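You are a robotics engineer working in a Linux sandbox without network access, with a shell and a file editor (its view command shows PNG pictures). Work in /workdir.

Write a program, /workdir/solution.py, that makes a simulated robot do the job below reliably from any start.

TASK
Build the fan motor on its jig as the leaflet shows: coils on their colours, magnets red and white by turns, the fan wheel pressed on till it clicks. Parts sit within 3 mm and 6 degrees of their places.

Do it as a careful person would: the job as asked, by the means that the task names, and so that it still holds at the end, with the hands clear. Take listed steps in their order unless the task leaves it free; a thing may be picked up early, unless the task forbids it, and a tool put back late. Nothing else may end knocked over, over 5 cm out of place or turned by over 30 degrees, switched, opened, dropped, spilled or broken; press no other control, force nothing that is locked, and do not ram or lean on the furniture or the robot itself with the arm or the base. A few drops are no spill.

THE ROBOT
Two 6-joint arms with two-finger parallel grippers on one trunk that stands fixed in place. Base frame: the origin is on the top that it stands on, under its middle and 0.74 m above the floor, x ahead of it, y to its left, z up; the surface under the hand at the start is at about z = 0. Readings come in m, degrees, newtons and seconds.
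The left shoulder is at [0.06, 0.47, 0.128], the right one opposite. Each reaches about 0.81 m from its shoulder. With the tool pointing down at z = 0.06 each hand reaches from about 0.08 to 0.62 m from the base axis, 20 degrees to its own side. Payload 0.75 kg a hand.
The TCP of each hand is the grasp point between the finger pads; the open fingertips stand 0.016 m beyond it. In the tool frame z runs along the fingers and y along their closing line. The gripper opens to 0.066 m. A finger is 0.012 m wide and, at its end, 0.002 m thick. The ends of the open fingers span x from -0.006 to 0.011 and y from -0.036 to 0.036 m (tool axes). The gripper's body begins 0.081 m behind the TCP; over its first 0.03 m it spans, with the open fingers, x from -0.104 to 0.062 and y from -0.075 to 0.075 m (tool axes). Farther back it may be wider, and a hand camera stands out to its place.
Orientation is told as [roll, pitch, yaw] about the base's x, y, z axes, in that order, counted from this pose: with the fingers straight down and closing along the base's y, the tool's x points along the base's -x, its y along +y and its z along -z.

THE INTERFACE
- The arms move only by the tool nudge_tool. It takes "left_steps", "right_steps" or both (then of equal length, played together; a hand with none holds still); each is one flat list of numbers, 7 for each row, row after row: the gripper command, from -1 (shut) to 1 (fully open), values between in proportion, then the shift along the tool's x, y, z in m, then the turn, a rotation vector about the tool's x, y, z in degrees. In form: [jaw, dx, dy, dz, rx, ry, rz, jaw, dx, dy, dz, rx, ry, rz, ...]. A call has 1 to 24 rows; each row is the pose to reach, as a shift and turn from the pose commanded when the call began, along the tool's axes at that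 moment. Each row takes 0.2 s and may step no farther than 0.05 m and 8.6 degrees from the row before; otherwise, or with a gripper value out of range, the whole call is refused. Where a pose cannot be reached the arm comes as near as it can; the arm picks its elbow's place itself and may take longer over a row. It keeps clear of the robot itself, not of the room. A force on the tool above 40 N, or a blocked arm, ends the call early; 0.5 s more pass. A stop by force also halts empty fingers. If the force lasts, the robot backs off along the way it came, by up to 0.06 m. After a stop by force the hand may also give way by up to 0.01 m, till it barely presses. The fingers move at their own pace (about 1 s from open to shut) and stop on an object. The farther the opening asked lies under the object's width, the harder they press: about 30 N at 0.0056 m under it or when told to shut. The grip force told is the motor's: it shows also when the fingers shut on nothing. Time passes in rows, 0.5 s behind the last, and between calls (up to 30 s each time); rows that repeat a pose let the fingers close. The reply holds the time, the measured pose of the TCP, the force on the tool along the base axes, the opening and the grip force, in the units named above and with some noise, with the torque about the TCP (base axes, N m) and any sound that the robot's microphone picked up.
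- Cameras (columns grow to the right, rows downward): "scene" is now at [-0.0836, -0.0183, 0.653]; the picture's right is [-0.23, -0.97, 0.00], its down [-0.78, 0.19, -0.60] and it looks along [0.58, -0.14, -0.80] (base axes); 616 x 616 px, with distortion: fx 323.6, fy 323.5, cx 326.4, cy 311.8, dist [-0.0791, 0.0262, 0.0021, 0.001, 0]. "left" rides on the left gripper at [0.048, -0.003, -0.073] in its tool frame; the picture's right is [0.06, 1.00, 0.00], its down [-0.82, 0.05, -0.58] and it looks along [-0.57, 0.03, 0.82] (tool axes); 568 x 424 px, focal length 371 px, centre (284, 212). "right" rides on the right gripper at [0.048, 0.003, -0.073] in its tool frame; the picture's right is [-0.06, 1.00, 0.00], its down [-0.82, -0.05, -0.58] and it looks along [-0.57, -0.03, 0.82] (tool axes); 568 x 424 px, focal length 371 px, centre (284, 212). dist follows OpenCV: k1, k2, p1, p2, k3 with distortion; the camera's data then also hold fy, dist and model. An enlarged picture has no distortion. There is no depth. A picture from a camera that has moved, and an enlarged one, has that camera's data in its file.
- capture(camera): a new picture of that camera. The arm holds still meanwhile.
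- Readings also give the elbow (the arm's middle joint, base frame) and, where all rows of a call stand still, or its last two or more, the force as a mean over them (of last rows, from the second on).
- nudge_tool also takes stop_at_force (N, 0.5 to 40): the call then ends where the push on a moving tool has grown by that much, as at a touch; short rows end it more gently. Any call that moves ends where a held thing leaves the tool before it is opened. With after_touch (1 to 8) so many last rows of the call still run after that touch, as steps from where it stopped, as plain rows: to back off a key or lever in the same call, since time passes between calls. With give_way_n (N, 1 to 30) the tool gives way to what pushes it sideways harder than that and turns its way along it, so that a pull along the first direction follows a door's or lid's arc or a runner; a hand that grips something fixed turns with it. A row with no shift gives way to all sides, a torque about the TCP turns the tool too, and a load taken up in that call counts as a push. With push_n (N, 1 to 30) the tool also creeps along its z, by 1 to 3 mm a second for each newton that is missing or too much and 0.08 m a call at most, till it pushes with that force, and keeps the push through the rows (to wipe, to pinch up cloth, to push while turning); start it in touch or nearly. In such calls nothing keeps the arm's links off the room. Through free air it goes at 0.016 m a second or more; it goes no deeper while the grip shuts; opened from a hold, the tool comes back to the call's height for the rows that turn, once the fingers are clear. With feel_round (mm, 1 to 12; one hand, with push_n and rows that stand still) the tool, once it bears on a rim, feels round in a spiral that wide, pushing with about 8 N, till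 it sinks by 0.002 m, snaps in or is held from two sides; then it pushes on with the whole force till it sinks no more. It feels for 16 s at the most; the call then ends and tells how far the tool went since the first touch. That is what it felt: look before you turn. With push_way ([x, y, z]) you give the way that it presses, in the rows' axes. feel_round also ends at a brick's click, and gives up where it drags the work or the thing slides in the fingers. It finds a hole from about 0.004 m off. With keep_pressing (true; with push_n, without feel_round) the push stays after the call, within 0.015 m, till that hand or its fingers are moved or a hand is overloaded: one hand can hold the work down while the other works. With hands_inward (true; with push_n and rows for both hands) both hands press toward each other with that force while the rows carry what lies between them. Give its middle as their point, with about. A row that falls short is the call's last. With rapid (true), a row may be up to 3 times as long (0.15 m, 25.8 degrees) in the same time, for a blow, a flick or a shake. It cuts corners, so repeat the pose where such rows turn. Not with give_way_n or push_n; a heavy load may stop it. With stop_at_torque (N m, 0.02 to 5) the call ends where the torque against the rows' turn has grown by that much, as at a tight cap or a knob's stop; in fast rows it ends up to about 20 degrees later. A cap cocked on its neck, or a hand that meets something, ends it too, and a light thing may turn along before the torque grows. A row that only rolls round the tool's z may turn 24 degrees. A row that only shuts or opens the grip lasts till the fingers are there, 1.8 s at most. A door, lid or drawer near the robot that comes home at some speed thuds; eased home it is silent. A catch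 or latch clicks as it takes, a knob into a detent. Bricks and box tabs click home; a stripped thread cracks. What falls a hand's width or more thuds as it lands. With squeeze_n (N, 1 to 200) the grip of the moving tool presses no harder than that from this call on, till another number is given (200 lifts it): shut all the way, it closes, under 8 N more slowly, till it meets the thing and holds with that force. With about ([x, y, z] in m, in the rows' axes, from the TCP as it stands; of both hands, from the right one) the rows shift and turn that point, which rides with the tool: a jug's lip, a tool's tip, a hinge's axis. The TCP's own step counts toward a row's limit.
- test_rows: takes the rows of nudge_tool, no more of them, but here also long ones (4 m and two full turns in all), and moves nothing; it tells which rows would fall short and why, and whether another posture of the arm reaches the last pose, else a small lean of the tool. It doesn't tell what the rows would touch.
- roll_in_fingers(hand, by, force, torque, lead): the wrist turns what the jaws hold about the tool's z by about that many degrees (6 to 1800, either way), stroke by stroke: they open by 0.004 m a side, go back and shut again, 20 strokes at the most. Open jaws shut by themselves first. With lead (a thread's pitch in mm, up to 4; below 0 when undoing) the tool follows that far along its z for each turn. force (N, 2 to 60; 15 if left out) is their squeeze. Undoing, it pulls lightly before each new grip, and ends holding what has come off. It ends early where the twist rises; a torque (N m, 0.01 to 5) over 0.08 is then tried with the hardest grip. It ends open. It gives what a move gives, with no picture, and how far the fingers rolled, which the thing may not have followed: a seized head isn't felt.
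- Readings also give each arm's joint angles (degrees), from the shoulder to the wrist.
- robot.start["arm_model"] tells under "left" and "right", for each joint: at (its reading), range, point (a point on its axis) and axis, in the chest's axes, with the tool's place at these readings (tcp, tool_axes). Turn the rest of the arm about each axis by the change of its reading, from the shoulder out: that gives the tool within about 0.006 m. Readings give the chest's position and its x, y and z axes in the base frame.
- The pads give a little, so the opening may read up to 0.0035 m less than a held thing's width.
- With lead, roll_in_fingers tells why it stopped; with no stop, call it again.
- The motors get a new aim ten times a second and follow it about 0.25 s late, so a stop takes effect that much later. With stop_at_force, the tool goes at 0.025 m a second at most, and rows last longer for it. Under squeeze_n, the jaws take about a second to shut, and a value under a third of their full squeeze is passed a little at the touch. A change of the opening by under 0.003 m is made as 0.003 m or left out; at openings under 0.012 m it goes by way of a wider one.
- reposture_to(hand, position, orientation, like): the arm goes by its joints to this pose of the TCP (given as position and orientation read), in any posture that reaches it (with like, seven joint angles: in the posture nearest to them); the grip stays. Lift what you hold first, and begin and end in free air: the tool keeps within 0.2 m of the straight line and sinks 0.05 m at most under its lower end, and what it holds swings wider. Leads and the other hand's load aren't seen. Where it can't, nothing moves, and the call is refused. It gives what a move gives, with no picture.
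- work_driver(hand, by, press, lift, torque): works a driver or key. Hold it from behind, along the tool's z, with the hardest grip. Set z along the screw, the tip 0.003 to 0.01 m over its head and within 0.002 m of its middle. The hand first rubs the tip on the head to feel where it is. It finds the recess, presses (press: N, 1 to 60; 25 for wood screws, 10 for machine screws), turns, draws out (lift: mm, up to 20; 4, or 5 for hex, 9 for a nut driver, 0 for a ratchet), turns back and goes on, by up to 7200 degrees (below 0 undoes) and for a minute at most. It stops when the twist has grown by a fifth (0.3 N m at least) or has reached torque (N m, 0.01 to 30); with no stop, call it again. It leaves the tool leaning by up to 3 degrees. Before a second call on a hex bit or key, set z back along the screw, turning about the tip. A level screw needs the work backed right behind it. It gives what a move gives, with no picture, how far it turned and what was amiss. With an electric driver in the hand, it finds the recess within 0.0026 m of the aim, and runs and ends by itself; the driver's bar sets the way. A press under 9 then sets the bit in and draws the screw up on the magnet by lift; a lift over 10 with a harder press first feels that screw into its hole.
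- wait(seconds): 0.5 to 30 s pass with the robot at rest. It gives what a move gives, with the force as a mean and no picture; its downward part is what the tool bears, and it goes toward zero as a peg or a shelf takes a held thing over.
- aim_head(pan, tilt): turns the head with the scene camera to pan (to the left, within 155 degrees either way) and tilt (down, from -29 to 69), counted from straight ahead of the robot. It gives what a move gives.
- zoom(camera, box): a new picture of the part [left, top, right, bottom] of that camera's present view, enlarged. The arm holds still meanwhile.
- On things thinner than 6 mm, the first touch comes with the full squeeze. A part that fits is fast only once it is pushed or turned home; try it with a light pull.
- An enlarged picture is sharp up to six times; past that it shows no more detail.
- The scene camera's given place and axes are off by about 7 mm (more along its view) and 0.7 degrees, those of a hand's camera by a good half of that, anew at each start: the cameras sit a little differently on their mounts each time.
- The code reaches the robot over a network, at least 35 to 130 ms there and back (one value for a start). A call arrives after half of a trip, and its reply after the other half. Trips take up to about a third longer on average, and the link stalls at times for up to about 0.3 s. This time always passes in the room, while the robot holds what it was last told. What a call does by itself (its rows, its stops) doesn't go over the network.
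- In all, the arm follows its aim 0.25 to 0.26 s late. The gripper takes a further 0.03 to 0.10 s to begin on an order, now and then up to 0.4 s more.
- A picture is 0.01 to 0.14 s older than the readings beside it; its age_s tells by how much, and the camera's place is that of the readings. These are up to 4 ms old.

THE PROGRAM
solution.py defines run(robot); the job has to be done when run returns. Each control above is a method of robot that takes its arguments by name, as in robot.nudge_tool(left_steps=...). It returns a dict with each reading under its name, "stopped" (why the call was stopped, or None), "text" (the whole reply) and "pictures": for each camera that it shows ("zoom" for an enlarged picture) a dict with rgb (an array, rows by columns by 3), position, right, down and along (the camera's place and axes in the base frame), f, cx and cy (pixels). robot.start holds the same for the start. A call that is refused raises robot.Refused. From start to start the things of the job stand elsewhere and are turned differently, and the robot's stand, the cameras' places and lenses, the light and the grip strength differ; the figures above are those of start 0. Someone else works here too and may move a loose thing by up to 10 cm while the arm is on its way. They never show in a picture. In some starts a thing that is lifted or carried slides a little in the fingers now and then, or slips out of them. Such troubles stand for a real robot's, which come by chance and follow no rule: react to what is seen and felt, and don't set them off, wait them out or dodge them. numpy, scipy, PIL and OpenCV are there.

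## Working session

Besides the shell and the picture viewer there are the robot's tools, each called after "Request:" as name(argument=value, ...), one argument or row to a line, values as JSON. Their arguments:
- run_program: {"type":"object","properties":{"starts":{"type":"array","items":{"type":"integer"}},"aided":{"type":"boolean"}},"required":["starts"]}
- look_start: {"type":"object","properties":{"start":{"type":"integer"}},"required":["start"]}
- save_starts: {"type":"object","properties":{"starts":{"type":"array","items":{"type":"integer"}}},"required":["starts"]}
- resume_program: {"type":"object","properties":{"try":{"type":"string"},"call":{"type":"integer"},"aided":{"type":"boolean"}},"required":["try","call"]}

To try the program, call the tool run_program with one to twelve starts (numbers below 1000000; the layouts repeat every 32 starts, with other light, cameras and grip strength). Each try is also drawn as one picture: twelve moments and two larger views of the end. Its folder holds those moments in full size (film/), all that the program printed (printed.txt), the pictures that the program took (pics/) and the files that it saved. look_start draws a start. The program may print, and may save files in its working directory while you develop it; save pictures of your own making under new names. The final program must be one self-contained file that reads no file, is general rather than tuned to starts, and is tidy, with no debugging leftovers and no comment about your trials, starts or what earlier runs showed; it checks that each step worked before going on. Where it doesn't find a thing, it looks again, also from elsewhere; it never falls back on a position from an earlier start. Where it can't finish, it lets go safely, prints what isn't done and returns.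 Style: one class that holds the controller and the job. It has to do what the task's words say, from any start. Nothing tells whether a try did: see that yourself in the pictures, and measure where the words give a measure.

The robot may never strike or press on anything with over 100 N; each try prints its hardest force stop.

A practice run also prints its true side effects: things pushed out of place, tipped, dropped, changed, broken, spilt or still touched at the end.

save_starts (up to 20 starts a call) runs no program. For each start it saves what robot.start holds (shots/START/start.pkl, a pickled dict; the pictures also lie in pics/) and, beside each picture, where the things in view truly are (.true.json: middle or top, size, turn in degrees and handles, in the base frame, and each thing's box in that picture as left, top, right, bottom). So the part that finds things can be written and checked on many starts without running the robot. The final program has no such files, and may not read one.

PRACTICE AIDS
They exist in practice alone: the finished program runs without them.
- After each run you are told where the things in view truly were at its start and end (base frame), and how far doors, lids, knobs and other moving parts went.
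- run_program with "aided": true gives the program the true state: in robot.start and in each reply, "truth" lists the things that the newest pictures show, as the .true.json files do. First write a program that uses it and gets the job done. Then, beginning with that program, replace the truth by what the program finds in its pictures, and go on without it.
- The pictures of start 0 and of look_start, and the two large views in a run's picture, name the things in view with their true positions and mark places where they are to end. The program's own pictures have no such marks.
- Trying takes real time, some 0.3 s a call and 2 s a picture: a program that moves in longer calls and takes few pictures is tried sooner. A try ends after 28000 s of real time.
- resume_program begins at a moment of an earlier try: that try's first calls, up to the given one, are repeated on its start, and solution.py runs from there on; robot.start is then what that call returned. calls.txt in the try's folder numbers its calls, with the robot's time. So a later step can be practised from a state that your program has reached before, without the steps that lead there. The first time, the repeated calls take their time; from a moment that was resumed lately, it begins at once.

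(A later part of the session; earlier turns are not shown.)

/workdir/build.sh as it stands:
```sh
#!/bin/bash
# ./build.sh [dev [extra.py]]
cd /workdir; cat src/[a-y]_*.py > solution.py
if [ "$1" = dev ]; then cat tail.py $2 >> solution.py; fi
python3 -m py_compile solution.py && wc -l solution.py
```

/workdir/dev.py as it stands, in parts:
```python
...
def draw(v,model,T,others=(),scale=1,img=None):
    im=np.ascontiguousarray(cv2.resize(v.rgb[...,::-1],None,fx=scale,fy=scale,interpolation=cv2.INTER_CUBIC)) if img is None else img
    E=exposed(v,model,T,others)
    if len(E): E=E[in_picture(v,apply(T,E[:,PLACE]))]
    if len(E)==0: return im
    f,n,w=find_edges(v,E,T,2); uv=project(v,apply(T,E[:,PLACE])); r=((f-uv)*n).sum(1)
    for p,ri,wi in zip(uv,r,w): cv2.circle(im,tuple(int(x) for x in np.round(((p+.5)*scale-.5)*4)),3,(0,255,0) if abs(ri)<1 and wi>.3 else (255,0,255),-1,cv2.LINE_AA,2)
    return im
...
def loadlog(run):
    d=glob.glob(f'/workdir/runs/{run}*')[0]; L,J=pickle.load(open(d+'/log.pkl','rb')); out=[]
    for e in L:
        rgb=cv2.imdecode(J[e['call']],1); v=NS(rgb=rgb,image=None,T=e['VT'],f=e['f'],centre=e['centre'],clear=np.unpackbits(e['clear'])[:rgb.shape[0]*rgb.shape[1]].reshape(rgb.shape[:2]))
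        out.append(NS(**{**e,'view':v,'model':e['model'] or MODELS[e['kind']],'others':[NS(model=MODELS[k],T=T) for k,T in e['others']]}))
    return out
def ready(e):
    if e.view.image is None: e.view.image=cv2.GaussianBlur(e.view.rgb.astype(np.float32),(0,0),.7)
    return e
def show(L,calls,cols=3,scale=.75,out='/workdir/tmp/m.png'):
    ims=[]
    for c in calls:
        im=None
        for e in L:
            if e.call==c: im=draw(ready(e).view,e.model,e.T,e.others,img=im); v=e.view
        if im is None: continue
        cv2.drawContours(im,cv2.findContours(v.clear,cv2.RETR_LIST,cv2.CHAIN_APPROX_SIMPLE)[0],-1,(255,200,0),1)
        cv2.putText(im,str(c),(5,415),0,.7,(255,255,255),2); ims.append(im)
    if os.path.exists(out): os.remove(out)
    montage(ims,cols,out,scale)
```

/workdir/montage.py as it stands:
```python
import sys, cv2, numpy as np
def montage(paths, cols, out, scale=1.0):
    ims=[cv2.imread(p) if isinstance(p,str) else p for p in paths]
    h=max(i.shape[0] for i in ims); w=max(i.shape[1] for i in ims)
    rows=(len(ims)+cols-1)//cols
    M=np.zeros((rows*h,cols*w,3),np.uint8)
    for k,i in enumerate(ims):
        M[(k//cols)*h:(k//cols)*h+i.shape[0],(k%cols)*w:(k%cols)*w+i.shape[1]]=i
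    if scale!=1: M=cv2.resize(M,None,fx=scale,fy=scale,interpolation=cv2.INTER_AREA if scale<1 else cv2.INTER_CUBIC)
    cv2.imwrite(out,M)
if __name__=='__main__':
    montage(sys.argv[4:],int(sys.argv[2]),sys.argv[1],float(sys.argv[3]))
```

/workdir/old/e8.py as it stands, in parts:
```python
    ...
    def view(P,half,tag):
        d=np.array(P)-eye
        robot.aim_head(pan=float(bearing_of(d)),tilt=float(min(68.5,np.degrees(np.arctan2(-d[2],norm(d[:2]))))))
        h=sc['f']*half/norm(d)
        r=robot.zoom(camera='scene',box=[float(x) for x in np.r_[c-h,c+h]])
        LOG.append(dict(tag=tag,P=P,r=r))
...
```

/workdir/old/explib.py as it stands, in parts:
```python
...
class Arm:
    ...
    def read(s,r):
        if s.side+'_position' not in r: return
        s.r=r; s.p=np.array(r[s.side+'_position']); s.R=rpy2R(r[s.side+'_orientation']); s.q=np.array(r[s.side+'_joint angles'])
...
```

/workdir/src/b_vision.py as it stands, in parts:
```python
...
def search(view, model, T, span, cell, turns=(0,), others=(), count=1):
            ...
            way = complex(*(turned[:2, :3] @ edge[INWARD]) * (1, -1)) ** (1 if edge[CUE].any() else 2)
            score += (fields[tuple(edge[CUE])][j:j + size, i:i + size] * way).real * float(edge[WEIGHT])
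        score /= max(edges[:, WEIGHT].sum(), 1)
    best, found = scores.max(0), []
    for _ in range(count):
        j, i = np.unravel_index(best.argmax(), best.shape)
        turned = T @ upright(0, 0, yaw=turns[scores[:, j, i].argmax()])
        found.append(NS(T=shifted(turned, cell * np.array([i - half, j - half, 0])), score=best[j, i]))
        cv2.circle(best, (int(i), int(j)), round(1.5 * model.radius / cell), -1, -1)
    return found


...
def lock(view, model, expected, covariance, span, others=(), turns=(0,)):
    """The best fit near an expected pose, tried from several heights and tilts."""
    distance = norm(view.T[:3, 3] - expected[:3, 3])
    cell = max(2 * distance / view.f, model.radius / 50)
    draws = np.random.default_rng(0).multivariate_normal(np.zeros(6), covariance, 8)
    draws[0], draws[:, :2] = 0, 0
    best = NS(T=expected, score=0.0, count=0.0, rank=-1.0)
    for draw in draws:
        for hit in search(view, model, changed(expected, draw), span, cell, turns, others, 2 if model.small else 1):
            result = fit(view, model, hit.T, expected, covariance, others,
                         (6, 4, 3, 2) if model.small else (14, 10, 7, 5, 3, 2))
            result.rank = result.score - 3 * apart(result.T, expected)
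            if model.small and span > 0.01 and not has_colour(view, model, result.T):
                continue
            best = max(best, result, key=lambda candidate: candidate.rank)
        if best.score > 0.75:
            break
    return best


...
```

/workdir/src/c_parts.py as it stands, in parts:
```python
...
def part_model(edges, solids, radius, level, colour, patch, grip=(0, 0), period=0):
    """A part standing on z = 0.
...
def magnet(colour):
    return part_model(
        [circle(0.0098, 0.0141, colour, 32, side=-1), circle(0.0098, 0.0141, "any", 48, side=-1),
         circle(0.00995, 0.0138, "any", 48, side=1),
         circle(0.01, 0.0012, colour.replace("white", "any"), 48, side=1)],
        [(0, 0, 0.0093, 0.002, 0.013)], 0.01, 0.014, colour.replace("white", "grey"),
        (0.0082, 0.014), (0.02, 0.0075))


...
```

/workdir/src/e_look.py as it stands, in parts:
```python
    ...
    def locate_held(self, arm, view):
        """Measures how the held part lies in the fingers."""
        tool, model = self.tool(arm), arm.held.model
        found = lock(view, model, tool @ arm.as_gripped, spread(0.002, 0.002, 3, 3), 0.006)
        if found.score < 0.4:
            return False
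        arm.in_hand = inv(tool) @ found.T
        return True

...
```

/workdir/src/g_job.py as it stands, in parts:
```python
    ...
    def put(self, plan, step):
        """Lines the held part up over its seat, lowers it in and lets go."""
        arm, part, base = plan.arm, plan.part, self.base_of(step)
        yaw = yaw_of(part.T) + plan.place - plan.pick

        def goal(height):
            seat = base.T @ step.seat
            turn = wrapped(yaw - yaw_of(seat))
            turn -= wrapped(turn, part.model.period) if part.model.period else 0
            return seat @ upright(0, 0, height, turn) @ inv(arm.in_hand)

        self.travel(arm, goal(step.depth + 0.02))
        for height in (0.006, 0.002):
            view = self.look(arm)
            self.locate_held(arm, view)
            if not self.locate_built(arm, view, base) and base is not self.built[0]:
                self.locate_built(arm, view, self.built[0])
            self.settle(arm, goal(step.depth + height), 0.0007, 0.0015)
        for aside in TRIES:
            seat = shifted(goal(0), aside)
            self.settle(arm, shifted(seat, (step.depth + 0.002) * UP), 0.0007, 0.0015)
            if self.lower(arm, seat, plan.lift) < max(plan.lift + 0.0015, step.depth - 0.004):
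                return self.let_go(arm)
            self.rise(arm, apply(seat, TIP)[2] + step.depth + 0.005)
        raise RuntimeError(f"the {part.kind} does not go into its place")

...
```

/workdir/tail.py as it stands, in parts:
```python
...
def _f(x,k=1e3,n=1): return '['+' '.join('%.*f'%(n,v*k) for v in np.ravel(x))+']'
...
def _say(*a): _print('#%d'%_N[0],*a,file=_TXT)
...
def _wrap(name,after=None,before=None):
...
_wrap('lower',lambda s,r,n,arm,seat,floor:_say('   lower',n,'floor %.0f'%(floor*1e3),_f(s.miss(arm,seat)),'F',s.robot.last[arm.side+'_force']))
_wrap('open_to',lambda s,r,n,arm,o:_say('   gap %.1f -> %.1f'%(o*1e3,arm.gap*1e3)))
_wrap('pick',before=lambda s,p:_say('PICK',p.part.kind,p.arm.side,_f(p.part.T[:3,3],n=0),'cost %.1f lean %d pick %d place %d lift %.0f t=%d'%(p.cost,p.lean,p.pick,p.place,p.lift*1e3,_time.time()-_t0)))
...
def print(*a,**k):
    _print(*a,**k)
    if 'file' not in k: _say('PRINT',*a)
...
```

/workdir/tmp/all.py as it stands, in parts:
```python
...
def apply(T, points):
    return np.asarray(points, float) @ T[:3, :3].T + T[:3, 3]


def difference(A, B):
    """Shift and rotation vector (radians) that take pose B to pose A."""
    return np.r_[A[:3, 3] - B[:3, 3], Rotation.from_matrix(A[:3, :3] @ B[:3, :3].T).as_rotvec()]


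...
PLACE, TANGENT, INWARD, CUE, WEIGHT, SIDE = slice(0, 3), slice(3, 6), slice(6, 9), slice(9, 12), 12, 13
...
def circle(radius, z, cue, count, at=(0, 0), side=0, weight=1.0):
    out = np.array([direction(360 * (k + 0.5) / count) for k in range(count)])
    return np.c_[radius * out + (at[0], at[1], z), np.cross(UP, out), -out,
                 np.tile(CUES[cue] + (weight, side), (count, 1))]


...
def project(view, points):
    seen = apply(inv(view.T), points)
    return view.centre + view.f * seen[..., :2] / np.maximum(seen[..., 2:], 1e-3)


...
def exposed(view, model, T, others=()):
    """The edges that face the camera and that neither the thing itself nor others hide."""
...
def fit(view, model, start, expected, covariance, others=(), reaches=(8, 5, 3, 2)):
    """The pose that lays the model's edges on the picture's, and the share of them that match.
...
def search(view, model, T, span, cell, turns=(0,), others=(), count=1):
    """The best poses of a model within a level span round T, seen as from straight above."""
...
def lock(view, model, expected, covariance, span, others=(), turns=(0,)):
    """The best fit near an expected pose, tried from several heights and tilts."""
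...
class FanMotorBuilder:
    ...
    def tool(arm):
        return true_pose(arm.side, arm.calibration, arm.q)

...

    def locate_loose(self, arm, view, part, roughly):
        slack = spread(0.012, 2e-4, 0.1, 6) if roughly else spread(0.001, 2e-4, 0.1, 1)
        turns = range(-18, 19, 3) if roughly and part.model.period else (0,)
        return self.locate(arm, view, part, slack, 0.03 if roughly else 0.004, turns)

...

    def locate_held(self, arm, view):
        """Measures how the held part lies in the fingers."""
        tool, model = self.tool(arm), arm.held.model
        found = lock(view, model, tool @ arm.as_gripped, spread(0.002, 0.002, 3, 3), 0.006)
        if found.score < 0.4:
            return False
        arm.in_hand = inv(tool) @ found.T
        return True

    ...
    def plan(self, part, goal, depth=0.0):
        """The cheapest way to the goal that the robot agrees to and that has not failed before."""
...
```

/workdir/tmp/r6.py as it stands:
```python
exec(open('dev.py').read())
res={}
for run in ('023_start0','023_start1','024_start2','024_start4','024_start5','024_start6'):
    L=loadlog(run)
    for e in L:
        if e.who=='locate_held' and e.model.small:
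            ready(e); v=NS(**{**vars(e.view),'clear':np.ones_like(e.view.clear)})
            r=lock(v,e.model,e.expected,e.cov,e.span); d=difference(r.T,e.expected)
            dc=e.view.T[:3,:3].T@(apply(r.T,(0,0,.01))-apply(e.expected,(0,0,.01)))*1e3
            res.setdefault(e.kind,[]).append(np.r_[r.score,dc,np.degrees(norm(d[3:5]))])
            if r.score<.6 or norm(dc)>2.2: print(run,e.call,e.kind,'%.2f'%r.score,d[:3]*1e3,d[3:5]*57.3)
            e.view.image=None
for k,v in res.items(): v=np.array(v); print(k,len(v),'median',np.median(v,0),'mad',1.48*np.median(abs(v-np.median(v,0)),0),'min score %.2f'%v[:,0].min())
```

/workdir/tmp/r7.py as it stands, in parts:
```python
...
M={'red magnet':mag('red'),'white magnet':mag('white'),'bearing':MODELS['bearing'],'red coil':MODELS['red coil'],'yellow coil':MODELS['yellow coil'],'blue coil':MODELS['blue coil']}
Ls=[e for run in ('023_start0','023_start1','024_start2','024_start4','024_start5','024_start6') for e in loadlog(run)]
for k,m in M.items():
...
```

```bash
cd /workdir; cat > tmp/r8.py <<'E'
exec(open('dev.py').read())
ims=[]
for run,calls in (('024_start6',(437,441,524,381)),('024_start2',(451,559,360,365)),('023_start0',(410,633)),('023_start1',(577,546))):
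    L=loadlog(run)
    for c in calls:
        e=ready([e for e in L if e.call==c and e.who=='locate_held'][0]); v=NS(**{**vars(e.view),'clear':np.ones_like(e.view.clear)})
        r=lock(v,e.model,e.expected,e.cov,e.span); S=3
        im=draw(v,e.model,r.T,scale=S)
        for p in project(v,apply(e.expected,exposed(v,e.model,e.expected)[:,PLACE])): cv2.circle(im,tuple(int((x+.5)*S) for x in p),1,(255,128,0),-1)
        c0=(project(v,apply(e.expected,(0,0,.008)))*S).astype(int); R=170
        im=im[c0[1]-R:c0[1]+R,c0[0]-R:c0[0]+R].copy(); cv2.putText(im,run[-1]+':%d'%c,(3,330),0,.5,(255,255,255),1); ims.append(im)
montage(ims,4,'/workdir/tmp/m.png',1)
E
python3 tmp/r8.py
```

```text
(no output)
```

View /workdir/tmp/m.png

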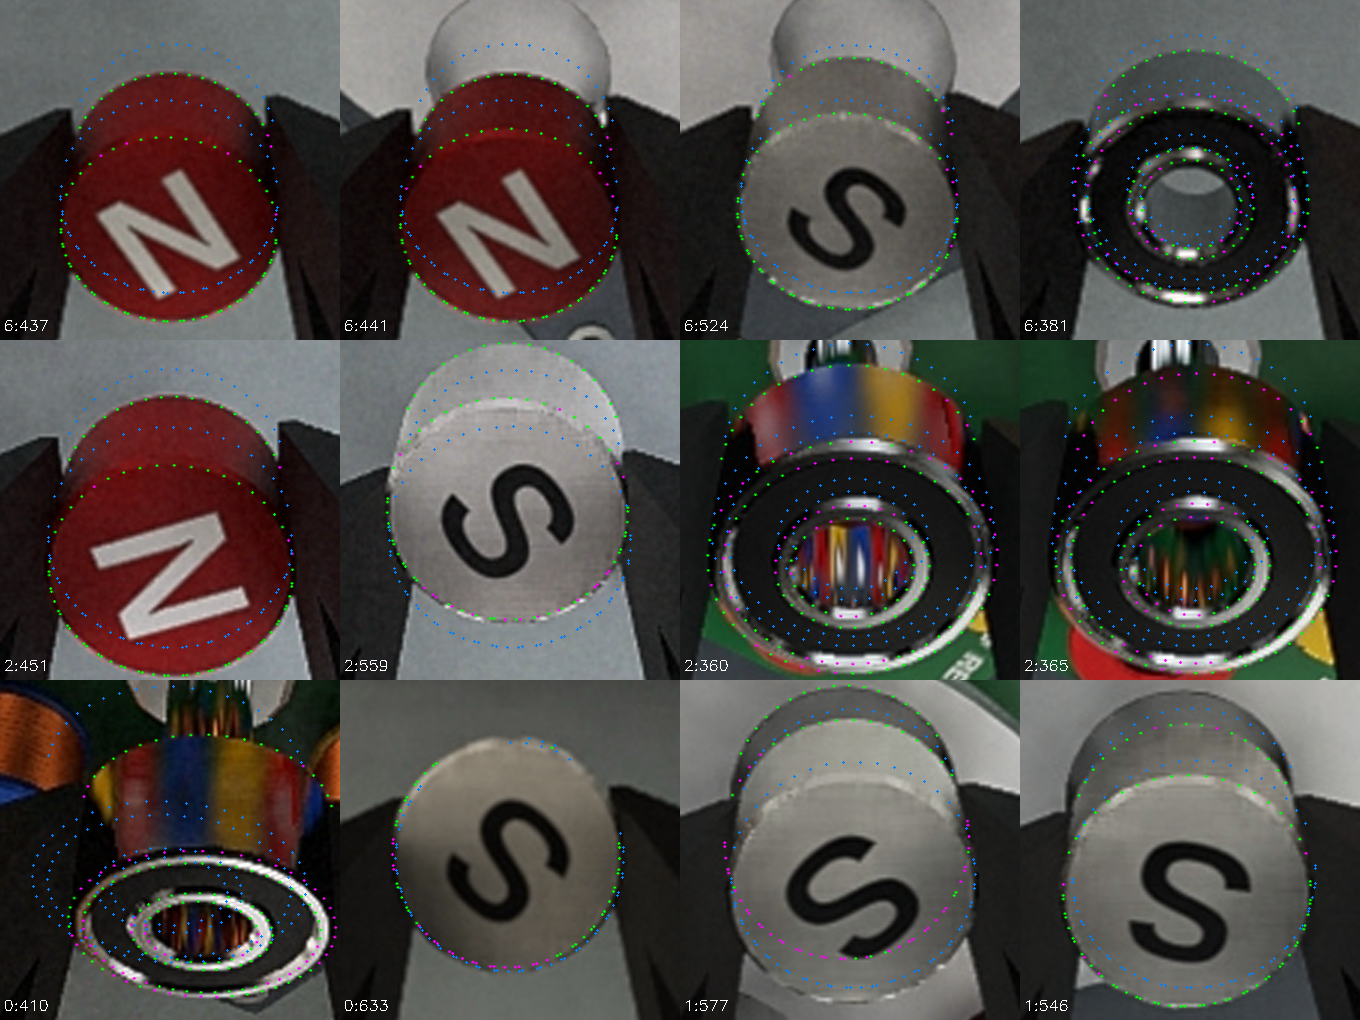

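```bash
cd /workdir; cat > tmp/r9.py <<'E'
exec(open('dev.py').read())
ims=[]
for run,calls in (('023_start0',(633,)),('023_start1',(577,546))):
    L=loadlog(run)
    for c in calls:
        e=ready([e for e in L if e.call==c and e.who=='locate_held'][0]); v=NS(**{**vars(e.view),'clear':np.ones_like(e.view.clear)})
        cell=max(2*norm(v.T[:3,3]-e.expected[:3,3])/v.f,e.model.radius/50)
        for h in [NS(T=e.expected,score=0)]+search(v,e.model,e.expected,e.span,cell,count=3):
            r=fit(v,e.model,h.T,e.expected,e.cov,(),(6,4,3,2)); print(c,'%.2f'%h.score,difference(h.T,e.expected)[:3]*1e3,'%.2f'%r.score,difference(r.T,e.expected)[:3]*1e3)
        r=fit(v,e.model,e.expected,e.expected,e.cov,(),(6,4,3,2)); S=5
        im=draw(v,e.model,r.T,scale=S)
        c0=(project(v,apply(e.expected,(0,0,.008)))*S).astype(int); R=280
        im=im[c0[1]-R:c0[1]+R,c0[0]-220:c0[0]+220].copy(); ims.append(im)
montage(ims,3,'/workdir/tmp/m.png',1)
E
python3 tmp/r9.py
```

```text
633 0.00 [ 0.00  0.00  0.00] 0.51 [-0.02 -0.11  0.36]
633 0.52 [-0.60  0.00  0.00] 0.51 [-0.03 -0.12  0.36]
633 -1.00 [-5.96 -5.96  0.00] 0.13 [-4.57 -4.91 -0.11]
633 -1.00 [-5.96 -5.96  0.00] 0.13 [-4.57 -4.91 -0.11]
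577 0.00 [ 0.00  0.00  0.00] 0.81 [ 0.37  0.15  0.73]
577 0.59 [-1.12 -2.24  0.00] 0.46 [-0.05 -1.33 -2.09]
577 -1.00 [-6.17 -6.17  0.00] 0.29 [-5.51 -5.31 -2.12]
577 -1.00 [-6.17 -6.17  0.00] 0.29 [-5.51 -5.31 -2.12]
546 0.00 [ 0.00  0.00  0.00] 0.81 [ 0.86  0.27  2.15]
546 0.66 [ 1.69  1.69  0.00] 0.81 [ 0.86  0.28  2.14]
546 -1.00 [-6.18 -6.18  0.00] 0.22 [-5.50 -4.98 -1.26]
546 -1.00 [-6.18 -6.18  0.00] 0.22 [-5.50 -4.98 -1.26]
```

View /workdir/tmp/m.png

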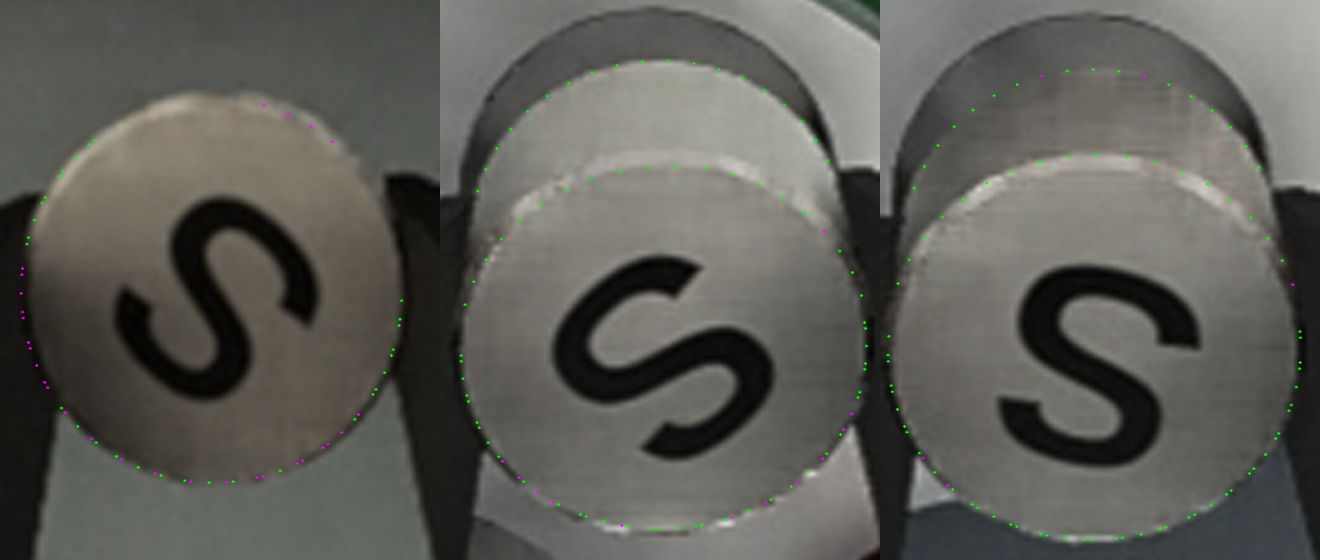

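```bash
cd /workdir; python3 - <<'E'
p='src/b_vision.py'; s=open(p).read()
s=s.replace("cv2.circle(best, (int(i), int(j)), round(1.5 * model.radius / cell), -1, -1)","cv2.circle(best, (int(i), int(j)), round(min(1.5 * model.radius, 0.3 * span) / cell), -1, -1)")
s=s.replace("turns, others, 2 if model.small else 1):","turns, others, 3 if model.small else 1):")
open(p,'w').write(s)
p='src/e_look.py'; s=open(p).read()
s=s.replace("""        tool, model = self.tool(arm), arm.held.model
        found = lock(""","""        tool, model = self.tool(arm), arm.held.model
        if model.small:     # it lies in front of the fingers
            view = NS(**{**vars(view), "clear": np.ones_like(view.clear)})
        found = lock(""")
open(p,'w').write(s)
p='src/g_job.py'; s=open(p).read()
s=s.replace("max(plan.lift + 0.0015, step.depth - 0.004)","max(plan.lift + 0.0023, step.depth - 0.004)")
open(p,'w').write(s)
p='tail.py'; s=open(p).read()
s=s.replace("_wrap('open_to',lambda s,r,n,arm,o:_say('   gap %.1f -> %.1f'%(o*1e3,arm.gap*1e3)))",
"_T=[0]\n_wrap('open_to',lambda s,r,n,arm,o:_say('   gap %.1f -> %.1f'%(o*1e3,arm.gap*1e3),_f(difference(inv(_T[0])@s.tool(arm),np.eye(4))[:3])),lambda s,arm,o:_T.__setitem__(0,s.tool(arm)))")
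open(p,'w').write(s)
E
python3 tmp/r6.py 2>&1 | grep -v -E "^02.*(bearing|red)"; ./build.sh dev
```

```text
023_start1 541 white magnet 0.75 [ 0.74  0.11  1.99] [-1.50  1.56]
023_start1 546 white magnet 0.81 [ 0.86  0.28  2.14] [ 1.00 -0.58]
024_start2 559 white magnet 0.76 [-1.29 -1.18 -1.87] [-0.32  0.61]
024_start2 567 white magnet 0.71 [-0.64 -1.80 -1.34] [-0.61  0.22]
024_start5 523 white magnet 0.82 [ 0.50  0.81  1.76] [-2.25  1.07]
024_start6 524 white magnet 0.87 [ 0.27  0.33  2.26] [ 0.70 -0.81]
024_start6 530 white magnet 0.76 [ 0.37  0.31  2.26] [ 0.46 -0.99]
red coil 54 median [ 0.83  0.02  0.25 -0.18  0.53] mad [ 0.04  0.13  0.55  0.48  0.36] min score 0.73
yellow coil 54 median [ 0.90  0.03 -0.17 -0.16  0.58] mad [ 0.04  0.10  0.73  0.44  0.35] min score 0.80
blue coil 54 median [ 0.87  0.07  0.17 -0.09  0.59] mad [ 0.05  0.11  0.72  0.71  0.28] min score 0.68
bearing 18 median [ 0.59  0.05  1.25  0.23  1.72] mad [ 0.05  0.36  1.19  0.75  0.80] min score 0.53
red magnet 54 median [ 0.90 -0.06  0.76  0.15  2.78] mad [ 0.03  0.11  1.15  0.56  0.44] min score 0.83
white magnet 56 median [ 0.80 -0.11  0.84  0.05  2.52] mad [ 0.06  0.15  1.11  0.63  1.51] min score 0.61
1299 solution.py
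```

```bash
cd /workdir; cat > tmp/r10.py <<'E'
exec(open('dev.py').read())
def mag(colour,rf,zf,rn,zn,wn,zb):
    return part_model([circle(rf,zf,colour,32,side=-1),circle(rf,zf,"any",48,side=-1),circle(rn,zn,"any",48,side=1,weight=wn),circle(0.01,zb,colour.replace("white","any"),48,side=1)],
        [(0,0,0.009,0.002,0.013)],0.01,0.014,colour.replace("white","grey"),(0.0082,0.014),(0.02,0.0075))
E=[]
for run in ('023_start0','023_start1','024_start2','024_start4','024_start5','024_start6'):
    for e in loadlog(run):
        if 'magnet' in e.kind and e.who in('locate_held','locate_loose'):
            ready(e); 
            if e.who=='locate_held': e.view.clear=np.ones_like(e.view.clear)
            e.T=lock(e.view,e.model,e.expected,e.cov,e.span,e.others).T; E.append(e)
for P in ((.0098,.0141,.00995,.0138,1,.0012),(.0098,.0141,.0094,.014,1,.0012),(.0098,.0141,.0097,.0139,.4,.0012),(.0098,.0141,.0097,.0139,.4,.0007),(.0099,.0135,.0097,.0139,.4,.0007),(.0099,.0135,.0094,.014,.4,.0007)):
    print(P)
    for kind in('red magnet','white magnet'):
        m=mag(kind.split()[0],*P)
        for who in('locate_held','locate_loose'):
            o=[]
            for e in E:
                if e.kind==kind and e.who==who:
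                    r=fit(e.view,m,e.T,e.expected,e.cov,e.others,(6,4,3,2)); d=difference(r.T,e.expected); R=e.view.T[:3,:3]
                    o.append(np.r_[r.score,R.T@(apply(r.T,(0,0,.001))-apply(e.expected,(0,0,.001)))*1e3,np.degrees(R[:,0]@d[3:])])
            o=np.array(o); print('  ',kind[:3],who[7:11],np.median(o,0),1.48*np.median(abs(o-np.median(o,0)),0))
E
python3 tmp/r10.py
```

```text
(0.0098, 0.0141, 0.00995, 0.0138, 1, 0.0012)
   red held [ 0.90 -0.07  0.58 -0.05  2.61] [ 0.03  0.12  1.12  0.60  0.48]
   red loos [ 0.97  0.22  0.28  0.21 -0.52] [ 0.02  0.88  0.77  0.86  0.34]
   whi held [ 0.79 -0.16  0.58 -0.09  2.41] [ 0.07  0.21  0.99  0.54  1.96]
   whi loos [ 0.98  0.01  0.15 -0.06 -0.40] [ 0.02  1.07  0.88  0.51  0.23]
(0.0098, 0.0141, 0.0094, 0.014, 1, 0.0012)
   red held [ 0.88 -0.09  0.77  0.02 -0.13] [ 0.02  0.15  1.18  0.61  0.44]
   red loos [ 0.92  0.22  0.43  0.16 -2.65] [ 0.03  0.91  0.75  0.90  0.56]
   whi held [ 0.76 -0.13  0.75 -0.24 -0.37] [ 0.08  0.15  1.11  0.51  1.08]
   whi loos [ 0.94  0.04  0.33 -0.09 -2.63] [ 0.03  1.01  0.81  0.51  0.46]
(0.0098, 0.0141, 0.0097, 0.0139, 0.4, 0.0012)
   red held [ 0.94 -0.08  0.62 -0.03  1.37] [ 0.02  0.15  1.18  0.62  0.38]
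   red loos [ 0.97  0.22  0.38  0.16 -1.33] [ 0.02  0.87  0.81  0.87  0.40]
   whi held [ 0.78 -0.16  0.61 -0.18  1.21] [ 0.08  0.20  0.97  0.56  1.12]
   whi loos [ 0.97 -0.01  0.23 -0.06 -1.11] [ 0.01  1.08  0.88  0.53  0.41]
(0.0098, 0.0141, 0.0097, 0.0139, 0.4, 0.0007)
   red held [ 0.94 -0.09  0.67  0.60  0.78] [ 0.02  0.18  1.16  0.61  0.41]
   red loos [ 0.97  0.22  0.45  0.30 -1.74] [ 0.02  0.88  0.82  0.86  0.47]
   whi held [ 0.80 -0.16  0.68  0.19  0.73] [ 0.08  0.18  1.00  0.51  0.95]
   whi loos [ 0.97  0.01  0.28  0.05 -1.42] [ 0.02  1.05  0.86  0.53  0.56]
(0.0099, 0.0135, 0.0097, 0.0139, 0.4, 0.0007)
   red held [ 0.90 -0.08  0.92 -0.22  0.47] [ 0.02  0.15  1.19  0.63  0.40]
   red loos [ 0.96  0.22  0.48  0.21 -1.47] [ 0.02  0.89  0.78  0.86  0.50]
   whi held [ 0.74 -0.15  0.89 -0.29  0.47] [ 0.07  0.17  1.15  0.59  1.02]
   whi loos [ 0.97  0.03  0.39 -0.01 -1.18] [ 0.02  1.04  0.89  0.54  0.51]
(0.0099, 0.0135, 0.0094, 0.014, 0.4, 0.0007)
   red held [ 0.87 -0.10  1.06 -0.25 -0.92] [ 0.03  0.15  1.19  0.63  0.38]
   red loos [ 0.91  0.22  0.44  0.18 -1.05] [ 0.03  0.88  0.78  0.76  0.46]
   whi held [ 0.72 -0.16  1.00 -0.32 -0.72] [ 0.07  0.17  1.22  0.48  0.59]
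   whi loos [ 0.89  0.03  0.38 -0.00 -0.69] [ 0.02  1.02  1.00  0.50  0.35]
```

```bash
cd /workdir; python3 - <<'E'
p='src/c_parts.py'; s=open(p).read()
s=s.replace('circle(0.00995, 0.0138, "any", 48, side=1),','circle(0.0097, 0.0139, "any", 48, side=1, weight=0.4),')
open(p,'w').write(s)
E
./build.sh dev
```

```text
1299 solution.py
```

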